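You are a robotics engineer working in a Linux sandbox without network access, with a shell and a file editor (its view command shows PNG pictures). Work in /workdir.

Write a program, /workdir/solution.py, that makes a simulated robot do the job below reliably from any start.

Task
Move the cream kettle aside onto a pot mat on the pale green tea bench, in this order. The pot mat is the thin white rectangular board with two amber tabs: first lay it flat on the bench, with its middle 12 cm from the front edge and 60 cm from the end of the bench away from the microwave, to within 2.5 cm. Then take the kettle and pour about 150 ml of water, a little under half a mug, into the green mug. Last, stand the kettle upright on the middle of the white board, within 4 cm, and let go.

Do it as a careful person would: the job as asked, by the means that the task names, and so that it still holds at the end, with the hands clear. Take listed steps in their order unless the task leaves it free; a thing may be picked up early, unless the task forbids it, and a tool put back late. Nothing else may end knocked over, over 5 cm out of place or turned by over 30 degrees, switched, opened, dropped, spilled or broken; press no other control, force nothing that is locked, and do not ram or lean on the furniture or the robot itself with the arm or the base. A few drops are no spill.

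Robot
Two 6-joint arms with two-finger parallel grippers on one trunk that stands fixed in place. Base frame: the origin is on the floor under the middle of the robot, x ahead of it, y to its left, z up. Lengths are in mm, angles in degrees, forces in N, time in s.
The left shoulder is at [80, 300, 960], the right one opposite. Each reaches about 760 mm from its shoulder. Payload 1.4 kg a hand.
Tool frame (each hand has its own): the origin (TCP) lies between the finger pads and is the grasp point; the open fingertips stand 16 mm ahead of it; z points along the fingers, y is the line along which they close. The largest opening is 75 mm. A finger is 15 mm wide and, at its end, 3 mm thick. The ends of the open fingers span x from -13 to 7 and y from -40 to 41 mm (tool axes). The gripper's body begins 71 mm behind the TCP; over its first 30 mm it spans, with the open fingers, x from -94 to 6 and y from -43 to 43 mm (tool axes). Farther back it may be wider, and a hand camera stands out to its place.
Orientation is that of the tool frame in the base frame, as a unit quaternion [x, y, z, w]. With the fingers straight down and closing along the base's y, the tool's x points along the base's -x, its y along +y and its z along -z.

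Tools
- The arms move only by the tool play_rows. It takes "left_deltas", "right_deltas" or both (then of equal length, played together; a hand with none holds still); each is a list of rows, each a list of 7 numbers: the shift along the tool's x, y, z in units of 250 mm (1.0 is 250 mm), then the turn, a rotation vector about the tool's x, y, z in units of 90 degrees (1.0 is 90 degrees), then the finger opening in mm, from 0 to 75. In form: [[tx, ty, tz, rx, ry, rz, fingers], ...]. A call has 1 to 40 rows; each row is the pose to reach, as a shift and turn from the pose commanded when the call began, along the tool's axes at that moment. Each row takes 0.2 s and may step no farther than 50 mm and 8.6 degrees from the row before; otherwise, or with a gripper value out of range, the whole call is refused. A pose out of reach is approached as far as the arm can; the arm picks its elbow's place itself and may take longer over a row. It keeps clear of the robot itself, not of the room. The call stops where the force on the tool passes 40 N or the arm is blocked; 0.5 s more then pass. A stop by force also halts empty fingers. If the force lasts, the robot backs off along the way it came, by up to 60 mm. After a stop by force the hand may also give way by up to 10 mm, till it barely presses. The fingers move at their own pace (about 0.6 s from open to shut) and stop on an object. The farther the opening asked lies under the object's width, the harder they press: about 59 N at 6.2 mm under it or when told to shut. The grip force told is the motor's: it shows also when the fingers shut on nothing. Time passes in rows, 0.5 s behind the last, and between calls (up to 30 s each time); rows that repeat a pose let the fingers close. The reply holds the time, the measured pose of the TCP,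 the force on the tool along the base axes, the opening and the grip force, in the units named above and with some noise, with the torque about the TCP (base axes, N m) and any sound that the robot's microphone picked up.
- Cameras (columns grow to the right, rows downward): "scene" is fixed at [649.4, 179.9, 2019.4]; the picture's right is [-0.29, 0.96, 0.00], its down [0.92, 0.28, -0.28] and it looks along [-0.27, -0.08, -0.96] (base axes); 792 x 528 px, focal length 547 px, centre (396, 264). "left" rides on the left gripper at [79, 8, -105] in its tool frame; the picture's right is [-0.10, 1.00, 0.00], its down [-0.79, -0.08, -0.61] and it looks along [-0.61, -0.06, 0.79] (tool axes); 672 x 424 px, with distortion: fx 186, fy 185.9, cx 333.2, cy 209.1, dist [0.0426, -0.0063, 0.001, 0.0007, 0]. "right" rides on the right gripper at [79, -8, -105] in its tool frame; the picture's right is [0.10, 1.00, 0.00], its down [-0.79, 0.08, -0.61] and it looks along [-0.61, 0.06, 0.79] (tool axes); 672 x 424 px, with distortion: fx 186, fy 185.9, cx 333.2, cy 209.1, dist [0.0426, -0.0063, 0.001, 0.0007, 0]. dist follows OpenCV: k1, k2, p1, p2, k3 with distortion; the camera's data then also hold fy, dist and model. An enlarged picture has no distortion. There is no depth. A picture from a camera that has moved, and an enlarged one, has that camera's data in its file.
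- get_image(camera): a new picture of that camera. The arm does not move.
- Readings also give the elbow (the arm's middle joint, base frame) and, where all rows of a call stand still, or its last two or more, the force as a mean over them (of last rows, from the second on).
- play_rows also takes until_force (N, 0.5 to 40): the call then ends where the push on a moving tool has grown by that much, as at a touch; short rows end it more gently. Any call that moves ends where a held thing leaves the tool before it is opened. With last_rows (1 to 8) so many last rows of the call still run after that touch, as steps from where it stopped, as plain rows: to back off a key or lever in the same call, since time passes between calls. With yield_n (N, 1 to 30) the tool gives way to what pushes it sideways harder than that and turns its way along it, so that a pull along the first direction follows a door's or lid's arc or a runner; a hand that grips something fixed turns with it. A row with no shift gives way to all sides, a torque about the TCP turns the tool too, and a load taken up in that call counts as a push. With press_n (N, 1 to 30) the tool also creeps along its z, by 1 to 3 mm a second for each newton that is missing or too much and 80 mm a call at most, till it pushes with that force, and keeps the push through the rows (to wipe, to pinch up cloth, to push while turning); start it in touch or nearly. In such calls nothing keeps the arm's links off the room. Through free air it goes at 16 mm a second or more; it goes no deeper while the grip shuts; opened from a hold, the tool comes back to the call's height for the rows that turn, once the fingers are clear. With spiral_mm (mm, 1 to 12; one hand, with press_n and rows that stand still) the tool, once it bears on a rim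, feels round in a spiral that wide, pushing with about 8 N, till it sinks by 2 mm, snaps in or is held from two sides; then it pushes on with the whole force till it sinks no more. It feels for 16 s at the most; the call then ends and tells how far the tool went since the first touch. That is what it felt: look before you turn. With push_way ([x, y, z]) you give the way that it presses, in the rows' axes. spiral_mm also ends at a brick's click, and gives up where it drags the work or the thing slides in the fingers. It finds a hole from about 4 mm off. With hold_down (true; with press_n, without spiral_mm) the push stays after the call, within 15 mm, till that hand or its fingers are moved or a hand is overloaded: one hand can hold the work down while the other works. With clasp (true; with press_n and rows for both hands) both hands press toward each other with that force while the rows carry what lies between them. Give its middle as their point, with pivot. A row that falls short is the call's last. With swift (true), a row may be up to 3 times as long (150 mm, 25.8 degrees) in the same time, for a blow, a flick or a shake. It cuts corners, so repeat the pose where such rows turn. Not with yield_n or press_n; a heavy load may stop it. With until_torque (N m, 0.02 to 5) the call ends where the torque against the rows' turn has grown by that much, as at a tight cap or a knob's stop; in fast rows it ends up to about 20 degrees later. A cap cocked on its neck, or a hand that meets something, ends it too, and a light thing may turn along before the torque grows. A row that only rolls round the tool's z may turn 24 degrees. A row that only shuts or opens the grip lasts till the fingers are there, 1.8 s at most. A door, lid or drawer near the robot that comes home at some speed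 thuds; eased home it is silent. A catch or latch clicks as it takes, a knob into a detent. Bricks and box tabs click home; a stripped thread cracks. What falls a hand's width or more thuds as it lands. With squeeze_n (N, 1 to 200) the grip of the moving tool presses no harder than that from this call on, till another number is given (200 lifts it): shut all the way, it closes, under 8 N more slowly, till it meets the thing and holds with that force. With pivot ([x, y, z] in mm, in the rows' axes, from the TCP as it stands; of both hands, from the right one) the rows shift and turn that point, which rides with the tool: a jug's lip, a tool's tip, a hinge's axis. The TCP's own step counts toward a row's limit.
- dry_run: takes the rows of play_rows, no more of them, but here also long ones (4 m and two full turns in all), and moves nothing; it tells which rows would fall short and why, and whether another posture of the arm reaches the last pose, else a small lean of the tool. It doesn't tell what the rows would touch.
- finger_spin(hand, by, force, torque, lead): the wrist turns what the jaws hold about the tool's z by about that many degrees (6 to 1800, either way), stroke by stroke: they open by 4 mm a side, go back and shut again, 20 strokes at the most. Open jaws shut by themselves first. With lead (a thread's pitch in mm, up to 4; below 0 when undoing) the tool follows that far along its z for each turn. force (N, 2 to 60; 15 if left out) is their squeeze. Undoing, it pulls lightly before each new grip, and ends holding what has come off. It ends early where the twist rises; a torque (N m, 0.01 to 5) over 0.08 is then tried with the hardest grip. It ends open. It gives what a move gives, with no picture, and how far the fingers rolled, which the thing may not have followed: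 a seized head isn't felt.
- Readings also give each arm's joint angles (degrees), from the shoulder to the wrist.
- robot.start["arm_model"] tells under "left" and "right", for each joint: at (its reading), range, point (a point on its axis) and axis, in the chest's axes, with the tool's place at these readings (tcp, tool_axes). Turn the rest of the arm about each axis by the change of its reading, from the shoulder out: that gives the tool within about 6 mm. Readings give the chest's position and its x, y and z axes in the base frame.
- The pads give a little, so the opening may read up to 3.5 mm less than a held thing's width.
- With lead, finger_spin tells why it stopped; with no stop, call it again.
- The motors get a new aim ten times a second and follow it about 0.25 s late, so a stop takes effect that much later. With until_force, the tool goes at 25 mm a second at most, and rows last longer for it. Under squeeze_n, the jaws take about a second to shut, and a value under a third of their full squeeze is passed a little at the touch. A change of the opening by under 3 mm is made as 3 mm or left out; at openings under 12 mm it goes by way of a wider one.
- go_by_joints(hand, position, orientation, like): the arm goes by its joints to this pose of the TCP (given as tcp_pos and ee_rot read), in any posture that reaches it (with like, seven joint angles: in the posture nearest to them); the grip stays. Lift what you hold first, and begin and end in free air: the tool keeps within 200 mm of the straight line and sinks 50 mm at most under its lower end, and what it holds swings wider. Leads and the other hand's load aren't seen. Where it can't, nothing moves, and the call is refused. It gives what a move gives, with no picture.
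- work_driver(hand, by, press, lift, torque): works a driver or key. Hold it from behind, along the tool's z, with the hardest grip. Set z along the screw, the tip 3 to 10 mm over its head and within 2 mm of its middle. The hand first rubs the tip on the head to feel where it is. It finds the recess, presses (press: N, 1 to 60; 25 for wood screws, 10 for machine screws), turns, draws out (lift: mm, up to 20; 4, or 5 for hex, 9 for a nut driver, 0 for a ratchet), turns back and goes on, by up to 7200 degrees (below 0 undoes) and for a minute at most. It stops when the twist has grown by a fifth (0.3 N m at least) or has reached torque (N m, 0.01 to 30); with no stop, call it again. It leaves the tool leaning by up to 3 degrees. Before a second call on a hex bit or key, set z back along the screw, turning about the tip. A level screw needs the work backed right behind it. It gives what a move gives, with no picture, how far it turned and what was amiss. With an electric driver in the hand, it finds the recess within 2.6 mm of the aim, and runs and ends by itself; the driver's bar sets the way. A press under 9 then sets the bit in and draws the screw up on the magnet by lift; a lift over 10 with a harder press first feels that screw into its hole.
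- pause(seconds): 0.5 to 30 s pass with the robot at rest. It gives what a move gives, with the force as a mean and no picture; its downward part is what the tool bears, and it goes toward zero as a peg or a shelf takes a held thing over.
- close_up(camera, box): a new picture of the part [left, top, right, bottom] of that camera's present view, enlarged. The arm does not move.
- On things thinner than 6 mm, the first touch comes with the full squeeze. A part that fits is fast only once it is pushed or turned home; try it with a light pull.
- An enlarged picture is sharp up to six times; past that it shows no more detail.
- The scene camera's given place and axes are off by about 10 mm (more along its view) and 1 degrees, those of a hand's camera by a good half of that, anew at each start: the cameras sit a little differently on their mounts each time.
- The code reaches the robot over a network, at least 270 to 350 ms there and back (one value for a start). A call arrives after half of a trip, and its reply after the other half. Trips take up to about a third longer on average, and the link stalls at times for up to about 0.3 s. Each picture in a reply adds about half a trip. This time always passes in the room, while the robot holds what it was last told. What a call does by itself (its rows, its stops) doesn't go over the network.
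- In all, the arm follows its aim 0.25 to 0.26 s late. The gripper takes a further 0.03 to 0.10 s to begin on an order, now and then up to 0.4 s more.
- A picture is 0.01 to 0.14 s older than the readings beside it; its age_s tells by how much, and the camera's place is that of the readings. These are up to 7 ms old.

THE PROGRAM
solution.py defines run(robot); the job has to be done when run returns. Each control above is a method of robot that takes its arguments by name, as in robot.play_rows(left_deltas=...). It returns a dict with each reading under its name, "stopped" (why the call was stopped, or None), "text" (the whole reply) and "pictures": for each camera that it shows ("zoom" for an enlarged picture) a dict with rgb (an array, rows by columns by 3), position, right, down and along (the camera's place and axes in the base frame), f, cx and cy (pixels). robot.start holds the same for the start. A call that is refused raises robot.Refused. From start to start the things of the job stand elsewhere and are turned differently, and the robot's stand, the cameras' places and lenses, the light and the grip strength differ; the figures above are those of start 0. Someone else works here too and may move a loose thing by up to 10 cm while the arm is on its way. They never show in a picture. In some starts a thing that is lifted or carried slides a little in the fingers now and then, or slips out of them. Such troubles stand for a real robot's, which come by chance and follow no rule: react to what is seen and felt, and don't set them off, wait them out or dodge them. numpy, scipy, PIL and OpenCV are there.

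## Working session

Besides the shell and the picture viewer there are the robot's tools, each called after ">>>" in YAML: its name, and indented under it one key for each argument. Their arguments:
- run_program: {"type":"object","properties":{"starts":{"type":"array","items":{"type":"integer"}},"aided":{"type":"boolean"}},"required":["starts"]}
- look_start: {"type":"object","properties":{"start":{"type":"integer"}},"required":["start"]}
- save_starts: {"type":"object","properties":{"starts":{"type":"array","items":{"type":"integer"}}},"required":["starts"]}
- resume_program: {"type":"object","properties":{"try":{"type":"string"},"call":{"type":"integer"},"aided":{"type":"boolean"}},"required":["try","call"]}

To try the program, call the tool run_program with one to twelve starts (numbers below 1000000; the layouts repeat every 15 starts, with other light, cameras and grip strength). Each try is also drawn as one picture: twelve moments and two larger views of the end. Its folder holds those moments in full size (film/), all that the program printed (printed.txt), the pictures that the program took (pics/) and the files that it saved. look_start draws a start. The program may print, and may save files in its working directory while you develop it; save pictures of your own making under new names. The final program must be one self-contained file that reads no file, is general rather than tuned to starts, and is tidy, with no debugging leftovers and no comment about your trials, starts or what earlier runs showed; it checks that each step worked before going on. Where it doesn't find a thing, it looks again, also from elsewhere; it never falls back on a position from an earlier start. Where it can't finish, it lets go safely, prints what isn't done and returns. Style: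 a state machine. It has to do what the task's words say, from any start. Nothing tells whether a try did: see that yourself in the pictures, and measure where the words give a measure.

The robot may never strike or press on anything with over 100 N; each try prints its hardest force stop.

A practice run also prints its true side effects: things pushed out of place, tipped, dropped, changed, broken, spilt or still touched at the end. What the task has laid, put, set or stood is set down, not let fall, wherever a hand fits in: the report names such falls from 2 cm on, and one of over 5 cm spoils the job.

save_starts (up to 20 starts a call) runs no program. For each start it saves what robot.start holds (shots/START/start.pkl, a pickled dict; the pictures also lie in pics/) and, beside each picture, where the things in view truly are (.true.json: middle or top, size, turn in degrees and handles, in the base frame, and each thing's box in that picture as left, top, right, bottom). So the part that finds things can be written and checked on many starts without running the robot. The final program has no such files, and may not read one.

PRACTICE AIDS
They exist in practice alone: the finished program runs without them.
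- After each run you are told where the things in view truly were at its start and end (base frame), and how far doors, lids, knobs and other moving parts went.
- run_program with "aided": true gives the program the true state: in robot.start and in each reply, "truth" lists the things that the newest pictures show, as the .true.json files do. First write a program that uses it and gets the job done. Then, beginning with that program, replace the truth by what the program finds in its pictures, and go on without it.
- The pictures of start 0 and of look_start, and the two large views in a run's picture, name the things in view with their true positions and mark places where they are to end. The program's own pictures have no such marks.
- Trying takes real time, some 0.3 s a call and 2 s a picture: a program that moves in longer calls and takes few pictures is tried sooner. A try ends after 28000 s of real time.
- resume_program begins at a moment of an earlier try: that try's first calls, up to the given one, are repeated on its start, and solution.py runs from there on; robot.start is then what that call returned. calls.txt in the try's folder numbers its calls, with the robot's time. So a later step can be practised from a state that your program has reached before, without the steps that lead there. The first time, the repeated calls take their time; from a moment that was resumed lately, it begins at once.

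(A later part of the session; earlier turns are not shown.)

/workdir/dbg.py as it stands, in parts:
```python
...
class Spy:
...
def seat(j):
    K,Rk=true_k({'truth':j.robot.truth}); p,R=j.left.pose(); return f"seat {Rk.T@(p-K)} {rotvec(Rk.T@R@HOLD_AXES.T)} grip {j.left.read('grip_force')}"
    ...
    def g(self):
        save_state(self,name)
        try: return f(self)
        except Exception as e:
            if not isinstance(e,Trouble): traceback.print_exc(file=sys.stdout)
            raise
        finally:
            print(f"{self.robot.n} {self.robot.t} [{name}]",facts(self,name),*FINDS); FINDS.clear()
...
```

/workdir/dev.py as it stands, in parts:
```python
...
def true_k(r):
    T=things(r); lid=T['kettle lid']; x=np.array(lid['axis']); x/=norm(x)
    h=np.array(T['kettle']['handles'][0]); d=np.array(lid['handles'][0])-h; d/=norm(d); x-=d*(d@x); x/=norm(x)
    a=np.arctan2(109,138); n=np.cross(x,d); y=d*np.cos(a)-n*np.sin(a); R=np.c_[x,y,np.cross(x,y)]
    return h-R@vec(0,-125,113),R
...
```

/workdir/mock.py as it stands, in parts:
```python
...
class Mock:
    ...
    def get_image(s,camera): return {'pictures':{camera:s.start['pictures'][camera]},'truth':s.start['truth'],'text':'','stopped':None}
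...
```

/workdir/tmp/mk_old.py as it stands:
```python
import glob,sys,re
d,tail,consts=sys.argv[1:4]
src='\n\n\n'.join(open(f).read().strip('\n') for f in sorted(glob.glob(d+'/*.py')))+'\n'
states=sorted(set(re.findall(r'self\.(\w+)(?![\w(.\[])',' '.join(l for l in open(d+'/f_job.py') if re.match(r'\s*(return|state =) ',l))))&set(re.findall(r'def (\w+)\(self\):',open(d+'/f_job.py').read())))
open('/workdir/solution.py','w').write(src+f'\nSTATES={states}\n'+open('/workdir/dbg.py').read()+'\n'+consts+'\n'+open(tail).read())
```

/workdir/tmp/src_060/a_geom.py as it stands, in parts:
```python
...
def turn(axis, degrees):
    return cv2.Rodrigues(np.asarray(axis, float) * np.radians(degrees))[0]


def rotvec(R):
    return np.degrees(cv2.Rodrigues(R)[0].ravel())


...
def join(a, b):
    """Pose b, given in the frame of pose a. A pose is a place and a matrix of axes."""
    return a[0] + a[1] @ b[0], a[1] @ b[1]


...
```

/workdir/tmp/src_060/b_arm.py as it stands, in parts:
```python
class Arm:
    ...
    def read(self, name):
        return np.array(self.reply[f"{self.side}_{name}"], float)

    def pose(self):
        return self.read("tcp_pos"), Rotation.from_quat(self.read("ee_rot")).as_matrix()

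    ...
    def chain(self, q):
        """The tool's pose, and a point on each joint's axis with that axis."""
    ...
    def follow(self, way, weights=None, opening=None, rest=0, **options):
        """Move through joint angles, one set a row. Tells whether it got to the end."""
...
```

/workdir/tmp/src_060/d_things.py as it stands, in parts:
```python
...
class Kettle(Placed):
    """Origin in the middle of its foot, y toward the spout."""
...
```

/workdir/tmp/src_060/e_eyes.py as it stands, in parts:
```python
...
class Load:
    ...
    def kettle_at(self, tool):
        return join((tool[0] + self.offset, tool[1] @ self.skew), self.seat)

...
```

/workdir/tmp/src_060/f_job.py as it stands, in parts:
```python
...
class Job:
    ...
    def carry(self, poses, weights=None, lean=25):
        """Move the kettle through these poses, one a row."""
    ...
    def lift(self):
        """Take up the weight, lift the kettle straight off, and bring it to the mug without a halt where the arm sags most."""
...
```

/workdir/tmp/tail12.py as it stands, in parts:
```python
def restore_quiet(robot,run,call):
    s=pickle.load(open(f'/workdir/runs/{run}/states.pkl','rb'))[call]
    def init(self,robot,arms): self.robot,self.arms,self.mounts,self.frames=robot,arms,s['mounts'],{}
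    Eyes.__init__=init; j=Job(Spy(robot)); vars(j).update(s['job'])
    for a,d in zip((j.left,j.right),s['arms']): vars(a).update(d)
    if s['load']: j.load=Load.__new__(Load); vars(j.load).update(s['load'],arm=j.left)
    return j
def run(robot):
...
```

```bash
cd /workdir; python3 - <<'EOF'
s=open('tmp/tail12.py').read().split('def run(robot):')[0]
s+='''def run(robot):
    j=restore_quiet(robot,RUN,CALL)
    arm=j.left; follow=arm.follow
    def tell(tag):
        K,Rk=true_k({'truth':j.robot.get_image(camera='scene')['truth']})
        print(tag,'K',K,rotvec(Rk),seat(j),'tcp',arm.pose()[0],'gap',arm.read('finger_gap'),'F',arm.read('force'))
    def fol(way,weights=None,**o):
        print('lean',[round(float(np.degrees(j.load.kettle_at(arm.chain(q)[0])[1][2,0])),1) for q in way])
        for n,hold in STEPS_:
            w=list(way[:n])+[way[n-1]]*hold+list(way[:n-1][::-1]); g=np.r_[weights[:n],[weights[n-1]]*hold,weights[:n-1][::-1]]; g[-1]=0
            ok=follow(w,g); tell((n,hold))
            if not ok: break
        raise SystemExit
    arm.follow=fol
    try: j.lift()
    except SystemExit: pass
    print('\\n'*2+' '*300)
'''
open('tmp/tail13.py','w').write(s)
EOF
python3 tmp/mk_old.py tmp/src_052 tmp/tail13.py "RUN,CALL,STEPS_='053_start102',30,[(12,12),(14,8),(16,4),(18,2),(19,0)]"
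```

```text
(no output)
```

>>> resume_program:
  try: "053_start102"
  call: 30
  aided: true

```text
start 102: the program ran to its end; ended at 101 s after 6 calls; force stops 0; side effects: kettle tipped; kettle is still touched; kettle doesn't lie flat; picture: runs/072_start102/film.png
truly, at the start (base frame, mm): place mat blank middle [383.0, -130.0, 902.0], turned -90.0 degrees; tea bench top [608.0, 100.0, 900.0], turned -90.0 degrees; kettle middle [688.0, 87.0, 1014.0], turned -90.0 degrees; mug middle [425.0, 200.0, 947.0], turned 108.0 degrees; microwave timer dial middle [438.0, 417.0, 997.0], turned to 0.0 degrees (shut 0.0, open 300.0); teaspoon middle [370.0, -458.0, 907.0], turned -90.0 degrees; microwave power dial middle [438.0, 417.0, 1094.0], turned to 180.0 degrees (shut 0.0, open 180.0); kitchen scale tare button middle [442.0, -493.0, 919.0], slid to -0.0 (shut 0.0, open 2.0); kitchen scale middle [528.0, -438.0, 909.0], turned -90.0 degrees; tea bench first drawer middle [511.0, 430.0, 797.0], slid to 0.0 (shut 0.0, open 320.0); microwave door middle [466.0, 646.0, 1041.0], turned to 0.0 degrees (shut 0.0, open 100.0); kettle switch middle [591.0, 63.0, 938.0], turned to 0.0 degrees (shut 0.0, open 14.0); tea bench second drawer middle [511.0, -230.0, 797.0], slid to 0.0 (shut 0.0, open 320.0); toaster browning dial middle [540.0, -168.0, 938.0], turned to 100.0 degrees (shut 0.0, open 250.0); kettle lid middle [689.0, 115.0, 1115.0], turned to -0.0 degrees (shut 0.0, open 82.0); kettle base middle [688.0, 118.0, 911.0], turned -90.0 degrees
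truly, at the end (base frame, mm): place mat blank middle [450.0, -40.0, 902.0], turned -90.0 degrees; tea bench top [608.0, 100.0, 900.0], turned -90.0 degrees; kettle middle [725.0, 49.0, 1055.0], turned -138.0 degrees; mug middle [425.0, 200.0, 947.0], turned 108.0 degrees; kettle lid middle [818.0, 59.0, 1101.0], turned to -0.0 degrees (shut 0.0, open 82.0); kettle switch middle [624.0, 123.0, 1062.0], turned to -0.0 degrees (shut 0.0, open 14.0); toaster lever middle [649.0, -138.0, 1026.0], slid to -0.0 (shut 0.0, open 76.0); toaster middle [680.0, -138.0, 995.0], turned -90.0 degrees; teaspoon middle [370.0, -458.0, 907.0], turned -90.0 degrees; kitchen scale tare button middle [442.0, -493.0, 919.0], slid to -0.0 (shut 0.0, open 2.0); kettle base middle [688.0, 118.0, 912.0], turned -90.0 degrees; toaster browning dial middle [540.0, -168.0, 938.0], turned to 100.0 degrees (shut 0.0, open 250.0); kitchen scale middle [528.0, -438.0, 909.0], turned -90.0 degrees; mug middle [768.0, -298.0, 947.0], turned 30.0 degrees; tea bench second drawer middle [511.0, -230.0, 797.0], slid to 0.0 (shut 0.0, open 320.0)
truly, parts that move: microwave timer dial turns from 0 (shut) to 300 (open) degrees: 0 at the start, 0 to 0 on the way, 0 at the end; microwave power dial turns from 0 (shut) to 180 (open) degrees: 180 at the start, 180 to 180 on the way, 180 at the end; kitchen scale tare button slides from 0 (shut) to 2 (open) mm: -0 at the start, -0 to -0 on the way, -0 at the end; tea bench first drawer slides from 0 (shut) to 320 (open) mm: 0 at the start, 0 to 0 on the way, 0 at the end; microwave door turns from 0 (shut) to 100 (open) degrees: 0 at the start, 0 to 0 on the way, 0 at the end; kettle switch turns from 0 (shut) to 14 (open) degrees: 0 at the start, 0 to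 0 on the way, -0 at the end; tea bench second drawer slides from 0 (shut) to 320 (open) mm: 0 at the start, 0 to 0 on the way, 0 at the end; toaster browning dial turns from 0 (shut) to 250 (open) degrees: 100 at the start, 100 to 100 on the way, 100 at the end
lean [0.0, 0.0, 0.0, 0.0, 0.0, 0.0, 0.0, 0.0, 0.0, 0.0, 0.0, 0.0, 0.0, 0.0, 0.0, 0.0, 0.0, 0.0, 0.1, 0.1, 0.2, 0.3, 0.3, 0.4, 0.5, 0.5, 0.6, 0.7, 0.7, 0.7, 0.7, 0.7, 0.7, 0.7, 0.6, 0.5, 0.4, 0.2, -0.0]
(12, 12) K [690.9 123.2 916.4] [ 0.2 -0.1  2.4] seat [  11.6 -127.5  103. ] [-7.8  0.3 -2.5] grip 59.8 tcp [ 707.7   -4.  1019. ] gap 21.1 F [-10.2   6.    1.5]
(14, 8) K [690.9 119.8 915.9] [-0.  -0.1  2.4] seat [  11.2 -127.6  103.6] [-7.8  0.3 -2.3] grip 59.8 tcp [ 707.3   -7.1 1019.6] gap 21.1 F [ 5.7 -3.3  4. ]
   >> 5 99.8 ['stopped in row 35 (left hand): the arm was blocked; the commanded pose is now the measured one']
(16, 4) K [666.2  68.3 972.4] [-24.5  46.8 -56.4] seat [   6.4 -115.2  137.5] [ 20.9 -65.8  48.8] grip 59.8 tcp [ 709.3   -0.4 1132.5] gap 21.9 F [-4.8  2.3 -1.2]
6 99.8 [lift] lip true [273.  340.5  49.7] est [ 87.2 227.1 212.6] tilt 50.5 rot err [ 26.2 -62.9  55.8] seat [   6.4 -115.2  137.5] [ 20.9 -65.8  48.8] grip 59.8 trk [0. 0. 0.] lead 0 gap 21.9
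```

```bash
cd /workdir; python3 - <<'EOF'
s=open('tmp/tail12.py').read().split('def run(robot):')[0]
s+='''def run(robot):
    j=restore_quiet(robot,RUN,CALL)
    arm=j.left; carry=j.carry
    def tell(tag):
        r=j.robot.get_image(camera='scene'); K,Rk=true_k(r); j.robot.get_image(camera='left')
        print(tag,'K',K,rotvec(Rk),seat(j),'tcp',arm.pose()[0],'gap',arm.read('finger_gap'),'F',arm.read('force'))
    def car(poses,weights=None,**o):
        n=len(poses); share=np.interp(np.arange(n),[5,12,n-10,n-1],[0,1,1,END])
        out=[]
        for p,s in zip(poses,share):
            R=turn(Y,LEAN*s)@turn(X,-TILT*s*(END==0 or 1)*min(1,(n-1-len(out))/20)); out.append(join(p,(Kettle.GRIP-R@Kettle.GRIP+Z*s*TILT*3*min(1,(n-1-len(out))/20),R)))
        try: carry(out,weights,**o)
        except Trouble as e: print(e)
        tell('end')
        raise SystemExit
    j.carry=car
    try: j.lift()
    except SystemExit: pass
    print('\\n'*2+' '*300)
'''
open('tmp/tail14.py','w').write(s)
EOF
python3 tmp/mk_old.py tmp/src_052 tmp/tail14.py "RUN,CALL,LEAN,TILT,END='053_start102',30,-10,0,0.5"
```

```text
(no output)
```

>>> resume_program:
  try: "053_start102"
  call: 30
  aided: true

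```text
start 102: the program crashed; ended at 75 s after 0 calls; force stops 0; side effects: kettle is still touched; picture: runs/073_start102/film.png
truly, at the start (base frame, mm): place mat blank middle [383.0, -130.0, 902.0], turned -90.0 degrees; tea bench top [608.0, 100.0, 900.0], turned -90.0 degrees; kettle middle [688.0, 87.0, 1014.0], turned -90.0 degrees; mug middle [425.0, 200.0, 947.0], turned 108.0 degrees; microwave timer dial middle [438.0, 417.0, 997.0], turned to 0.0 degrees (shut 0.0, open 300.0); teaspoon middle [370.0, -458.0, 907.0], turned -90.0 degrees; microwave power dial middle [438.0, 417.0, 1094.0], turned to 180.0 degrees (shut 0.0, open 180.0); kitchen scale tare button middle [442.0, -493.0, 919.0], slid to -0.0 (shut 0.0, open 2.0); kitchen scale middle [528.0, -438.0, 909.0], turned -90.0 degrees; tea bench first drawer middle [511.0, 430.0, 797.0], slid to 0.0 (shut 0.0, open 320.0); microwave door middle [466.0, 646.0, 1041.0], turned to 0.0 degrees (shut 0.0, open 100.0); kettle switch middle [591.0, 63.0, 938.0], turned to 0.0 degrees (shut 0.0, open 14.0); tea bench second drawer middle [511.0, -230.0, 797.0], slid to 0.0 (shut 0.0, open 320.0); toaster browning dial middle [540.0, -168.0, 938.0], turned to 100.0 degrees (shut 0.0, open 250.0); kettle lid middle [689.0, 115.0, 1115.0], turned to -0.0 degrees (shut 0.0, open 82.0); kettle base middle [688.0, 118.0, 911.0], turned -90.0 degrees
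truly, at the end (base frame, mm): place mat blank middle [450.0, -40.0, 902.0], turned -90.0 degrees; tea bench top [608.0, 100.0, 900.0], turned -90.0 degrees; kettle middle [692.0, 88.0, 1014.0], turned -87.0 degrees; mug middle [425.0, 200.0, 947.0], turned 108.0 degrees; toaster middle [680.0, -138.0, 995.0], turned -90.0 degrees; toaster lever middle [649.0, -138.0, 1026.0], slid to -0.0 (shut 0.0, open 76.0); kettle switch middle [597.0, 59.0, 938.0], turned to 0.0 degrees (shut 0.0, open 14.0); kettle lid middle [691.0, 115.0, 1115.0], turned to -0.0 degrees (shut 0.0, open 82.0); kettle base middle [688.0, 118.0, 911.0], turned -90.0 degrees; teaspoon middle [370.0, -458.0, 907.0], turned -90.0 degrees; kitchen scale tare button middle [442.0, -493.0, 919.0], slid to -0.0 (shut 0.0, open 2.0); toaster browning dial middle [540.0, -168.0, 938.0], turned to 100.0 degrees (shut 0.0, open 250.0); kitchen scale middle [528.0, -438.0, 909.0], turned -90.0 degrees; mug middle [768.0, -298.0, 947.0], turned 30.0 degrees; tea bench second drawer middle [511.0, -230.0, 797.0], slid to 0.0 (shut 0.0, open 320.0)
truly, parts that move: microwave timer dial turns from 0 (shut) to 300 (open) degrees: 0 at the start, 0 to 0 on the way, 0 at the end; microwave power dial turns from 0 (shut) to 180 (open) degrees: 180 at the start, 180 to 180 on the way, 180 at the end; kitchen scale tare button slides from 0 (shut) to 2 (open) mm: -0 at the start, -0 to -0 on the way, -0 at the end; tea bench first drawer slides from 0 (shut) to 320 (open) mm: 0 at the start, 0 to 0 on the way, 0 at the end; microwave door turns from 0 (shut) to 100 (open) degrees: 0 at the start, 0 to 0 on the way, 0 at the end; kettle switch turns from 0 (shut) to 14 (open) degrees: 0 at the start, 0 to 0 on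 the way, 0 at the end; tea bench second drawer slides from 0 (shut) to 320 (open) mm: 0 at the start, 0 to 0 on the way, 0 at the end; toaster browning dial turns from 0 (shut) to 250 (open) degrees: 100 at the start, 100 to 100 on the way, 100 at the end
Traceback (most recent call last):
  File "solution.py", line 1366, in run
    try: j.lift()
         ~~~~~~^^
  File "solution.py", line 1328, in g
    save_state(self,name)
    ~~~~~~~~~~^^^^^^^^^^^
  File "solution.py", line 1313, in save_state
    pickle.dump(SNAPS,open('states.pkl','wb'))
    ~~~~~~~~~~~^^^^^^^^^^^^^^^^^^^^^^^^^^^^^^^
AttributeError: Can't get local object 'run.<locals>.car'
```

```bash
cd /workdir && ls && ls tmp | head -100 && wc -l src/*.py && diff -r src tmp/src_060 && echo same
```

```text
__pycache__
build.py
dbg.py
dev.py
exp1.py
exp2.py
exp3.py
exp4.py
exp5.py
exp6.py
exp7.py
exp8.py
exp9.py
lib.py
mock.py
mont.py
pics
runs
shots
solution.py
src
start0
tmp
a.png
calib.py
crop.py
data.py
e40.py
e41.py
ed.py
explore.py
explore2.py
g1.png
hook1.py
kfit.pkl
lay.py
m.png
m0.png
m1.png
m12.png
m16.png
m2.png
m4.png
m8.png
mk.sh
mk_old.py
mugs.pkl
sag.py
sol_029.py
solution_052.py
solution_060.py
src_028
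src_036
src_041
src_052
src_060
stats.py
sum.py
t1.py
t10.py
t11.py
t12.py
t13.py
t14.py
t2.py
t20.py
t21.py
t22.py
t23.py
t24.py
t25.py
t26.py
t27.py
t28.py
t29.py
t3.py
t30.py
t31.py
t32.py
t33.py
t4.py
t40.py
t41.py
t5.py
t6.py
t7.py
t8.py
t9.py
tail1.py
tail10.py
tail11.py
tail12.py
tail13.py
tail14.py
tail2.py
tail3.py
tail4.py
tail5.py
tail6.py
tail7.py
tail8.py
tail9.py
ticket_a_0
v.png
v128.png
  105 src/a_geom.py
  134 src/b_arm.py
  242 src/c_view.py
  184 src/d_things.py
   83 src/e_eyes.py
  521 src/f_job.py
 1269 total
same
```

```bash
cd /workdir && cat src/f_job.py
```

```text
TOP = 900.0                                            # height of the bench
MAT_GOAL = vec(120, 600, 0)                            # in the bench's frame
STEPS = LAY, POUR, STAND = "lay the mat", "pour the water", "stand the kettle on the mat"
FULL_WEIGHT, WATER_WEIGHT = 13.5, 1.5
WANTED_LEVEL = Mug.FLOOR + 150e3 / (np.pi * (Mug.BORE + 0.4) ** 2)
LEVEL_PER_DEGREE = 6.0                                 # the rise in the mug for each further degree of tilt
FIRST_TILT, LAST_TILT = 67.0, 102.0
OPENING, GRIP_DEPTH = 52, 22
LEAST_BEND = 50                                        # of the elbow: straighter than this, the arm is unsteady

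# Joint angles of the right arm: out of the way, and looking down on the bench.
AWAY = vec(-20, -11, 94, 79, 100, -50)
LOOKOUTS = vec([54, -11, 94, 79, 131, -110], [46, -11, 90, 79, 131, -100], [54, -11, 90, 79, 112, -110])

# Stances of the kettle at the mug: its tilt, and how far the lip is held back, aside and up.
WAITING = vec(52, 25, 65, 5)
ARRIVING = vec(52, 30, 60, 85)
ARCH = vec(-45, -5, 80)                                # how far long carries bulge, over the mug and clear of the toaster


def stance_pose(mug, bearing, stance):
    """The kettle's pose at the mug, with the lip as low as the rim and the bench allow."""
    angle, back, aside, up = stance
    height = max(Mug.LINING[1] + 22, 28 + Kettle.LIP[2] * np.cos(np.radians(angle))) + up
    axes = turn(Z, bearing) @ turn(X, -angle)
    return mug + turn(Z, bearing) @ vec(-aside, -back, height) - axes @ Kettle.LIP, axes


def hand_pose(kettle, back=0.0, aside=0.0, up=0.0):
    """The tool's pose at the handle: held back from it, and aside toward the kettle's body."""
    axes = turn(Z, -np.clip(yaw(kettle[1]) - 5, 0, 12)) @ HOLD_AXES          # keeps the wrist off the toaster
    return join(kettle, (Kettle.GRIP + (GRIP_DEPTH - back) * axes[:, 2] + vec(0, aside, up), axes))


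def kettle_balls(pose):
    return pose[0] + vec(*[[x, y, z] for x, y in ((30, 0), (-30, 0), (0, 30), (0, -30)) for z in (35, 100, 170)]) @ pose[1].T


class Job:
    """The state machine. Each state is a method that gives the next state."""

    MOST_VISITS = {"survey": 9, "approach": 6, "grip": 12, "turn_kettle": 5, "line_up": 5, "aim": 40, "gauge": 30,
                   "pour": 18, "lift": 6, "recover": 5, "check": 4}

    def __init__(self, robot):
        self.robot = robot
        self.left, self.right = Arm(robot, "left"), Arm(robot, "right")
        self.eyes = Eyes(robot, (self.left, self.right))
        self.visits = Counter()
        self.goal = self.mat = self.kettle = self.mug = self.load = None
        self.bearing = self.peak = self.level = 0.0
        self.viewpoint = None
        self.to_do = list(STEPS)

    def run(self):
        state = self.survey
        while state:
            name = state.__name__
            self.visits[name] += 1
            try:
                if self.visits[name] > self.MOST_VISITS.get(name, 9):
                    raise Trouble("it was tried too often")
                state = state()
            except (Trouble, self.robot.Refused, ValueError) as trouble:
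                print(f"Step '{name}' failed: {trouble}.")
                state = None if name == "give_up" else self.remedy(trouble)
        print("Not done: " + "; ".join(self.to_do) + "." if self.to_do else "All done.")

    def remedy(self, trouble):
        if isinstance(trouble, Stopped) and self.load:
            return self.lift
        return self.recover if isinstance(trouble, (Stopped, Lost)) else self.give_up

    def mark(self, step, done):
        self.to_do = [other for other in STEPS if (not done if other == step else other in self.to_do)]

    # The mat

    def survey(self):
        """Measure where the mat lies on the bench."""
        for lookout in LOOKOUTS:
            self.turn_right_arm(lookout)
            scene, hand = self.eyes.look("scene"), self.eyes.look("right")
            sought = Mat(upright((480, -120, TOP)), (20, 20, 15, 3, 3, 5))
            mat_marks = find_in_all((scene, hand), sought, (200, 360, 0), range(-90, 90, 10))
            if not mat_marks or mat_marks[-1].view is not hand:
                continue
            self.mat = level(mat_marks[0].thing, TOP)
            sightings = [(self.mat, marks) for marks in fuse([(self.mat, marks) for marks in mat_marks])]
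            edges = find(hand, Bench(upright((350, -600, TOP)), (20, 20, 3, 1, 1, 3)), (120, 280, 0), range(-4, 5))
            if edges:
                break
        else:
            raise Trouble("the mat and the bench's end were not seen together")
        bench = level(edges.thing, TOP)
        sightings = [(marks.thing, marks) for marks in fuse(sightings + [(bench, edges)])]
        fuse(sightings + [(bench, snap(scene, copy(bench), (8, 5, 3)))])
        self.eyes.learn("scene", scene)
        self.goal = bench.world(MAT_GOAL)
        laid = norm(self.goal - self.mat.pose[0]) < 10 + 2 * self.visits["slide_mat"]
        self.mark(LAY, laid)
        if not laid:
            return self.slide_mat
        self.turn_right_arm(AWAY)
        return self.hover if self.load else self.find_mug

    def slide_mat(self):
        """Put the shut fingers on the mat and, if it still lies under them, slide it to its place."""
        arm, axes = self.right, tool_axes(35, 55)
        arm.load_at, press = 16 * Z, min(6 + self.visits["slide_mat"], 11)

        def tip(place, height):
            return vec(*place[:2], TOP + Mat.THICK + height) - axes @ arm.load_at, axes

        shift = self.goal - self.mat.pose[0]
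        shift *= 1 + 8 / norm(shift)                   # what the arm's give takes from it
        start = self.mat.pose[0] - X * np.clip(self.mat.pose[0][0] - self.goal[0] + 80, -20, 15)
        if not arm.swing(arm.solve(tip(start, 70), AWAY)):
            raise Trouble("the right arm does not get to the mat")
        down = arm.solve_way(fill_in([arm.aim, tip(start, 30)], 20, 5) + fill_in([tip(start, 30), tip(start, 0)], 10, 5))
        touches = arm.follow(down + down[-1:] * 3, weights=np.r_[np.zeros(len(down)), -press * vec(0.3, 0.7, 1)])
        if touches and not self.mat_shift(self.eyes.look("scene")) > 25:
            end = arm.pose()[0] + shift
            corner = start + (shift * X if shift[0] < 0 else shift * Y)
            slides = arm.go(tip(corner, 0), tip(start + shift, 0), step=14)
            for _ in range(3):
                short = (end - arm.pose()[0]) * (1 - Z)
                slides = slides and 4 < norm(short) < 45 and arm.go(moved(arm.aim, short), step=6)
        arm.follow([arm.joints()] * 3, weights=-press * vec(0.7, 0.3, 0))
        arm.go(moved(arm.aim, 50 * Z), step=15)
        return self.survey

    def turn_right_arm(self, q):
        """Bring the right arm to these joint angles. It takes and leaves the viewpoint's shape well out to the right."""
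        way = [q]
        if q is self.viewpoint:
            way.insert(0, np.r_[-10, q[1:]])
        elif self.viewpoint is not None:
            way, self.viewpoint = [np.r_[-10, self.viewpoint[1:]], AWAY, q], None
        elif not self.right.opening == 0:
            way.insert(0, AWAY)
        if not self.right.swing(*way, opening=0):
            raise Trouble("the right arm was stopped")

    # Taking the kettle

    def hunt(self, thing, spread, turns=(0,)):
        """Seek a thing with the scene camera, then with the hands' cameras from several places."""
        for camera, q in (("scene", AWAY), ("left", AWAY), *(("right", q) for q in LOOKOUTS), ("scene", AWAY)):
            self.turn_right_arm(q)
            marks = find(self.eyes.look(camera), thing, spread, turns)
            if marks:
                self.turn_right_arm(AWAY)
                return marks
        return None

    def stand_off(self):
        """The tool's pose for a look at the handle: a new one with each try, and nearer where the elbow is short of room."""
        tries = (self.visits["find_kettle"] - 1) % 3
        back = np.interp(self.kettle[0][0], (480, 640), (140, 200))
        return hand_pose(self.kettle, back - 15 * tries, 25, 20 + 15 * tries)

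    def find_kettle(self):
        """Find the kettle, and hold the open hand before its handle."""
        marks = self.hunt(Kettle(upright((580, 120, TOP + 12)), (20, 20, 4, 0.7, 0.7, 5)), (200, 280, 0), range(-72, 46, 9))
        if not marks:
            raise Trouble("the kettle was not found")
        self.kettle = upright(marks.thing.pose[0], yaw(marks.thing.pose[1]))
        way = [self.stand_off()]
        if self.left.aim[1][2, 2] < -0.7:
            way[:0] = (vec(330, 260, 1080), tool_axes(-10, 65)), (vec(420, way[0][0][1] + 70, 1130), tool_axes(-20, 30))
        self.move(*way, opening=OPENING)
        return self.find_mug if self.mug is None else self.approach

    def find_mug(self):
        """Find the mug. The left arm may hide it, so there is another try once that arm has gone to the kettle."""
        marks = self.hunt(Mug(upright((480, 280, TOP)), (20, 20, 12, 1, 1, 0)), (200, 280, 0))
        if marks:
            self.mug = level(marks.thing, TOP).pose[0]
        elif self.kettle:
            raise Trouble("the mug was not found")
        return self.approach if self.kettle else self.find_kettle

    def move(self, *poses, **options):
        if not self.left.go(*poses, **options):
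            raise Stopped("the left arm was stopped")

    def see_kettle(self, spread):
        """Bring the kettle's pose up to date with the left hand's camera. Tells whether it was there."""
        marks = find(self.eyes.look("left"), Kettle(self.kettle, (15, 15, 15, 3, 3, 3)), np.full(3, spread), step=5, tries=8)
        if marks:
            self.kettle = marks.thing.pose
        return marks is not None

    def close_in(self, back, aside):
        self.move(hand_pose(self.kettle, back, aside), step=14)
        self.left.settle(within=3 + back / 25)

    def step_back(self):
        """The hand's camera does not show the kettle where it was."""
        self.move(self.stand_off())
        return self.find_kettle

    def approach(self):
        """Bring the fingers up to the handle in stages, with a look before each."""
        for spread, back, aside in ((40, 110, 15), (15, 50, 10)):
            if not self.see_kettle(spread):
                return self.step_back
            self.close_in(back, aside)
        return self.grip

    def turn_kettle(self):
        """Draw the handle nearer with the fingertips, turning the kettle where it stands."""
        place, axes = self.kettle
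        angles = np.linspace(0, max(yaw(axes), 0) + 14, 8)
        arc = [hand_pose((place, turn(Z, -angle) @ axes), GRIP_DEPTH, 4, 6) for angle in angles]
        self.move(arc[0], step=14)
        self.left.hold(4, opening=0)
        if self.holds_handle():
            self.move(*arc[1:])
            self.kettle = place, turn(Z, -angles[-1]) @ axes
        self.left.hold(3, opening=OPENING)
        self.close_in(50, 10)
        return self.grip

    def holds_handle(self):
        return 15 < self.left.read("finger_gap") < 28

    def grip(self):
        """Shut the fingers round the handle, and see that it sits deep between them."""
        if not self.see_kettle(15):
            return self.step_back
        if self.left.solve(hand_pose(self.kettle), self.left.q)[2] < LEAST_BEND or yaw(self.kettle[1]) > 9:
            return self.turn_kettle
        self.close_in(0, 6)
        self.left.hold(5, opening=0)
        if self.holds_handle() and self.see_kettle(10):
            depth, _, height = join(undo(self.kettle), self.left.pose())[0] - Kettle.GRIP
            if depth > 4 and -20 < height < 10:
                self.load = Load(self.left, self.kettle)
                self.peak = max(self.peak - 4, 0)
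                return self.lift
        self.let_go()
        return self.find_kettle

    def carry(self, poses, weights=None, lean=25):
        """Move the kettle through these poses, one a row."""
        arm = self.left
        arrived = arm.follow(arm.solve_way([self.load.tool_for(pose) for pose in poses], lean), weights)
        if arm.read("finger_gap") < 12 or "left the tool" in (arm.reply["stopped"] or ""):
            raise Lost("the kettle slipped out")
        if not arrived:
            raise Stopped("the left arm was stopped with the kettle")

    def carry_to(self, *poses):
        self.carry(fill_in([self.load.aim(), *poses], 16, 3))

    def arch(self, start, end, rows):
        """Poses of the kettle on a long carry. The joints turn evenly, which keeps the elbow from swinging out."""
        first, last = (self.left.solve(self.load.tool_for(pose), self.left.q) for pose in (start, end))
        return [moved(self.load.kettle_at(self.left.chain(first + share * (last - first))[0]), np.sin(np.pi * share) * ARCH)
                for share in np.arange(1, rows + 1) / rows]

    def lift(self):
        """Take up the weight, lift the kettle straight off, and bring it to the mug without a halt where the arm sags most."""
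        self.turn_right_arm(AWAY)
        self.choose_bearing()
        place, axes = start = self.load.pose()
        off, over, clear = ((place + vec(-back, 0, up), turn(Z, -angle) @ axes)
                            for back, up, angle in ((0, 40, 4), (0, 68, 10), (10, 95, 16)))
        way = [start] * 3 + fill_in([start, off], 5.1, 5) + fill_in([off, over, clear], 15, 5)
        way += self.arch(clear, self.at_mug(ARRIVING), 24)
        self.carry(way, np.minimum(self.weight(), self.left.weight + 2 * np.arange(1, len(way) + 1)))
        return self.line_up if POUR in self.to_do else self.bring_back

    def weight(self):
        return FULL_WEIGHT - WATER_WEIGHT * (POUR not in self.to_do)

    # Pouring

    def at_mug(self, stance):
        return stance_pose(self.mug, self.bearing, stance)

    def joints_at_mug(self, stance):
        return self.left.solve(self.load.tool_for(self.at_mug(stance)), vec(0, -20, 120, 0, 40, 60))

    def choose_bearing(self):
        """Pour toward the bearing at which the hand lies nearly along the wrist's softest axis, so that it sags least."""
        for self.bearing in range(-20, -90, -2):
            if self.joints_at_mug(WAITING)[4] < 22:
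                break

    def choose_viewpoint(self):
        """Joint angles of the right arm from which its camera sees into the mug, clear of the kettle and the left arm."""
        stances = ARRIVING, WAITING, (62, 5, 0, 0), (92, 5, 0, 0)
        obstacles = np.vstack([part for stance in stances
                               for part in (kettle_balls(self.at_mug(stance)), self.left.balls(self.joints_at_mug(stance)))])
        sights = np.r_[[self.mug + 65 * Z], kettle_balls(self.at_mug(WAITING))[[1, 2, 8]]]
        on_hand = join(undo(self.right.pose()), self.eyes.look("right").pose)

        def cost(q):
            balls, camera = self.right.balls(q), join(self.right.chain(q)[0], on_hand)
            rays = (sights - camera[0]) @ camera[1]
            u, v = rays[:, :2].T / np.maximum(rays[:, 2], 1)
            unseen = np.maximum(0, np.abs(u) - (1.25, 1.4, 1.4, 1.4)) + np.maximum(0, np.abs(v) - 0.8)
            behind_fingers = np.clip(np.minimum(np.minimum(0.35 + 0.85 * v, 0.75) - np.abs(u - 0.05), v + 0.2), 0, 1)
            x, y, z = turn(Z, -self.bearing) @ (camera[0] - self.mug - Mug.LINING[1] * Z)
            steep, aside = np.degrees([np.arctan2(z, np.hypot(x, y)), np.arctan2(x, -y)])
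            too_near = max(0, 150 - cdist(balls, obstacles).min()) + max(0, TOP + 270 - balls[4:, 2].min())
            merit = min(steep, 58) + 0.25 * min(aside, 80) - 0.01 * norm((x, y, z))
            return too_near + 60 * np.sum(unseen + behind_fingers) - merit

        bounds = (10, 90), (0, 100), (20, 120), (-80, 80), (15, 165), (-110, 110)
        return differential_evolution(cost, bounds, popsize=10, maxiter=60, seed=self.visits["line_up"], polish=False).x

    def raised(self):
        """The kettle's pose, brought straight up to the height of its high stance at the mug."""
        start = self.load.aim()
        return moved(start, (self.at_mug(ARRIVING)[0] - start[0]) * Z)

    def line_up(self):
        """Hold the kettle high beside the mug, and bring the right hand's camera over them."""
        self.turn_right_arm(AWAY)
        self.choose_bearing()
        self.carry_to(self.raised(), self.at_mug(ARRIVING))
        self.left.settle(within=6)
        self.viewpoint = self.choose_viewpoint()
        self.turn_right_arm(self.viewpoint)
        self.eyes.look("right")
        return self.aim

    def see_load(self, views, others=()):
        """Correct the held kettle's pose by these views, jointly with sightings of other things in them."""
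        kettle = Kettle(self.load.pose(), (20, 20, 20, 4, 4, 4))
        kettle_marks = find_in_all(views, kettle, (36, 36, 24))
        if kettle_marks:
            fuse([(kettle, marks) for marks in kettle_marks] + list(others))
            self.load.correct(kettle.pose)
        return kettle_marks

    def aim(self):
        """See the kettle and the mug together, and bring the kettle to wait beside the mug."""
        before = self.load.pose()
        middles = self.mug + 30 * Z, before[0] + before[1] @ Kettle.MIDDLE
        views = [self.eyes.zoom(camera, middles, 140) for camera in ("scene", "right")]
        for view in views:
            view.screens.append(Kettle(before, np.zeros(6)))
        sought = Mug(upright(self.mug), (20, 20, 12, 2, 2, 0))
        mug_marks = find_in_all(views, sought, (120, 120, 0))
        if not mug_marks:
            return self.line_up
        for view in views:
            view.screens.pop()
        mug = level(mug_marks[0].thing, TOP)
        kettle_marks = self.see_load(views, [(mug, marks) for marks in mug_marks])
        strayed, self.mug = norm(mug.pose[0] - self.mug), mug.pose[0]
        if self.peak:
            self.peak += min(tilt(self.load.pose()[1]) - tilt(before[1]), 2)
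        if not kettle_marks:
            return self.find_load
        if self.load.askew():
            return self.bring_back
        if strayed > 40 or not {marks.view for marks in mug_marks} & {marks.view for marks in kettle_marks}:
            return self.line_up
        distance, angle = apart(self.load.aim(), self.at_mug(WAITING))
        if distance > 15 or angle > 5:
            self.carry_to(self.at_mug(WAITING))
            return self.aim
        return self.gauge

    def seek_load(self):
        """Seek the held kettle in all the ways that it can turn in the fingers."""
        kettle = Kettle(self.load.pose(), (15, 15, 15, 5, 5, 5))
        for camera in ("scene", "left"):
            marks = find(self.eyes.look(camera), kettle, (32, 32, 32), turns=range(-70, 31, 10), tips=range(-20, 51, 10),
                         pivot=Kettle.GRIP, step=8, tries=12)
            if marks:
                self.load.correct(marks.thing.pose)
                return

    def find_load(self):
        """The kettle is not where the hand should have it: clear the view, and look for it."""
        self.turn_right_arm(AWAY)
        self.seek_load()
        return self.bring_back if self.load.askew() else self.line_up

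    def gauge(self):
        """Read the level in the mug."""
        lines = []
        for camera in ("right", "scene"):
            view = self.eyes.zoom(camera, self.mug + 60 * Z, 75)
            view.screens.append(Kettle(self.load.pose(), np.zeros(6)))
            marks = find(view, Mug(upright(self.mug), (25, 25, 25, 3, 3, 0)), (40, 40, 0), step=5)
            steps = water_line(view, marks.thing) if marks else np.full(len(Mug.LEVELS), np.nan)
            if np.isfinite(steps[np.abs(Mug.LEVELS - WANTED_LEVEL + 3) < 12]).all():
                lines.append(Mug.LEVELS[np.nanargmax(steps)] if np.nanmax(steps) > 0.04 else 0.0)
                if lines[-1]:
                    break
        if not lines or max(lines) < self.level - 5:
            return self.line_up
        self.level = max(lines)
        if self.level < WANTED_LEVEL - 2.5:
            return self.pour
        self.mark(POUR, True)
        return self.bring_back

    def pour(self):
        """Tip the kettle over the mug for a moment, a little farther than the last time."""
        farther = np.clip(0.85 * (WANTED_LEVEL - self.level) / LEVEL_PER_DEGREE - 0.15, 0, 3.7)
        self.peak = self.peak + farther if self.peak else FIRST_TILT
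        if self.peak > LAST_TILT:
            raise Trouble("no more water comes")
        angles = np.maximum(self.peak - vec(9, 9, 0, 0, 14, 14), WAITING[0])
        keys = np.array([WAITING, *[(angle, 5, 0, 0) for angle in angles], WAITING])
        rows = np.cumsum([0, 7, 1, 5, 8, 3, 1, 7])
        stances = np.array([np.interp(np.arange(rows[-1] + 1), rows, column) for column in keys.T]).T
        self.carry([self.at_mug(stance) for stance in stances], lean=3)
        return self.aim

    # Setting down

    def bring_back(self):
        """Take the right arm away, and see that the mat is still in its place."""
        self.turn_right_arm(AWAY)
        if self.mat_shift(self.eyes.look("scene"), self.load.pose()) < 15 and LAY not in self.to_do:
            return self.hover
        self.carry_to(self.raised())
        return self.survey

    def mat_shift(self, view, *kettles):
        """How far from its last place the view shows the mat, beside a kettle at that pose. NaN where it does not show it."""
        view.screens += [Kettle(pose, np.zeros(6)) for pose in kettles]
        sought = Mat(self.mat.pose, (15, 15, 0, 0, 0, 4))
        found = [find(view, sought, (spread, spread, 0), turns) for spread, turns in ((12, (0,)), (120, (-10, 0, 10)))]
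        best = max(filter(None, found), key=Marks.quality, default=None)
        return norm(best.thing.pose[0] - self.mat.pose[0]) if best else np.nan

    def landing(self):
        """The kettle's poses as it first touches the mat and as it stands there: off the middle, if only to change the grip."""
        arm, twist = self.left, self.load.twist()
        off_middle = vec(-25, 46, 0) if POUR in self.to_do else -4 * X
        place, axes = upright(self.mat.pose[0] + off_middle, 0.8 * yaw(twist) - 10)
        beyond_wrist = max(0, 1 - 18 / max(tilt(twist), 1)) * rotvec(turn(Z, -yaw(twist)) @ twist)
        q = arm.solve(self.load.tool_for((place, axes @ from_rotvec(beyond_wrist))), arm.q)
        held = self.load.kettle_at(arm.chain(q)[0])[1]
        axes = turn(Z, yaw(held))
        edge = -Kettle.FOOT[2] * heading(np.degrees(np.arctan2(held[2, 1], held[2, 0])))
        return (place + (axes - held) @ edge, held), (place, axes)

    def hover(self):
        """Hold the kettle just over the mat, and look at the two."""
        (place, axes), _ = self.landing()
        way = fill_in([self.load.aim(), self.raised()], 18, 3)
        way += self.arch(way[-1], (place + vec(-30, 0, 65 + 30 * self.load.askew()), turn(Z, 10) @ axes), 30)
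        self.carry(way, np.linspace(self.left.weight, self.weight(), len(way)), lean=45)
        view = self.eyes.zoom("scene", place + 100 * Z, 210)
        marks = find(view, Kettle(self.load.pose(), (20, 20, 5, 4, 4, 4)), (36, 36, 0), tips=(0, 9), pivot=Kettle.GRIP)
        if marks:
            self.load.correct(marks.thing.pose)
        else:
            self.seek_load()
        if self.mat_shift(view, self.load.pose()) > 15:
            self.mark(LAY, False)
            return self.lift
        return self.set_down

    def set_down(self):
        """Lower the kettle, hand its weight over to the mat, and let go. If it lands on its edge, the hand follows it down."""
        arm, (touch, standing) = self.left, self.landing()
        way = fill_in([self.load.aim(), moved(touch, 32 * Z)], 8, 2) + fill_in([moved(touch, 32 * Z), touch], 5, 2)
        shares = np.linspace(0, 1, 12 + int(tilt(touch[1]) / 3))
        grips = [self.load.tool_for(between(touch, standing, share))[0] for share in shares]
        weights = arm.weight * np.r_[np.ones(len(way)), 1 - shares]
        with suppress(Stopped):
            self.carry(way + [moved(touch, grip - grips[0]) for grip in grips], weights, lean=45)
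        if abs(arm.pose()[0][2] - grips[-1][2]) > 50:
            raise Stopped("the kettle does not rest on the mat")
        self.let_go()
        return self.find_kettle if POUR in self.to_do else self.check

    def let_go(self):
        """Relax the arm where it is, open the fingers and draw them off the handle on the level."""
        arm, self.load = self.left, None
        arm.trim = np.zeros(6)
        arm.follow([arm.joints()] * 3, np.zeros(3))
        place, axes = arm.pose()
        place = place + 5 * axes[:, 1]
        arm.go((place, axes), opening=OPENING, rest=4)
        facing = turn(Z, yaw(axes @ HOLD_AXES.T))
        self.move(*[(place + facing @ vec(-back, 0, up), facing @ HOLD_AXES) for back, up in ((70, 0), (130, 40))], step=14)

    def check(self):
        """See that the kettle stands upright on the middle of the mat, and the mat in its place."""
        sought = Kettle(upright(self.mat.pose[0] + Mat.THICK * Z), (20, 20, 4, 2, 2, 5))
        marks = self.hunt(sought, (120, 120, 0), range(-70, 31, 10))
        if not marks:
            return self.find_kettle
        kettle = marks.thing.pose
        self.mark(LAY, not self.mat_shift(self.eyes.frames["scene"], kettle) > 15)
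        self.mark(STAND, norm((kettle[0] - self.mat.pose[0])[:2]) < 32 and tilt(kettle[1]) < 8)
        return self.find_kettle if self.to_do else None

    # Mishaps

    def recover(self):
        """The kettle has slipped out, or the hand has met something: back off and begin anew."""
        self.let_go()
        return self.find_kettle if POUR in self.to_do else self.check

    def give_up(self):
        """Stand the kettle down if it is in the air, and take the hands away."""
        self.turn_right_arm(AWAY)
        if self.load and self.left.weight:
            self.hover()
            self.set_down()
        elif self.load or self.kettle and apart(self.left.pose(), hand_pose(self.kettle))[0] < 120:
            self.let_go()


def run(robot):
    Job(robot).run()
```

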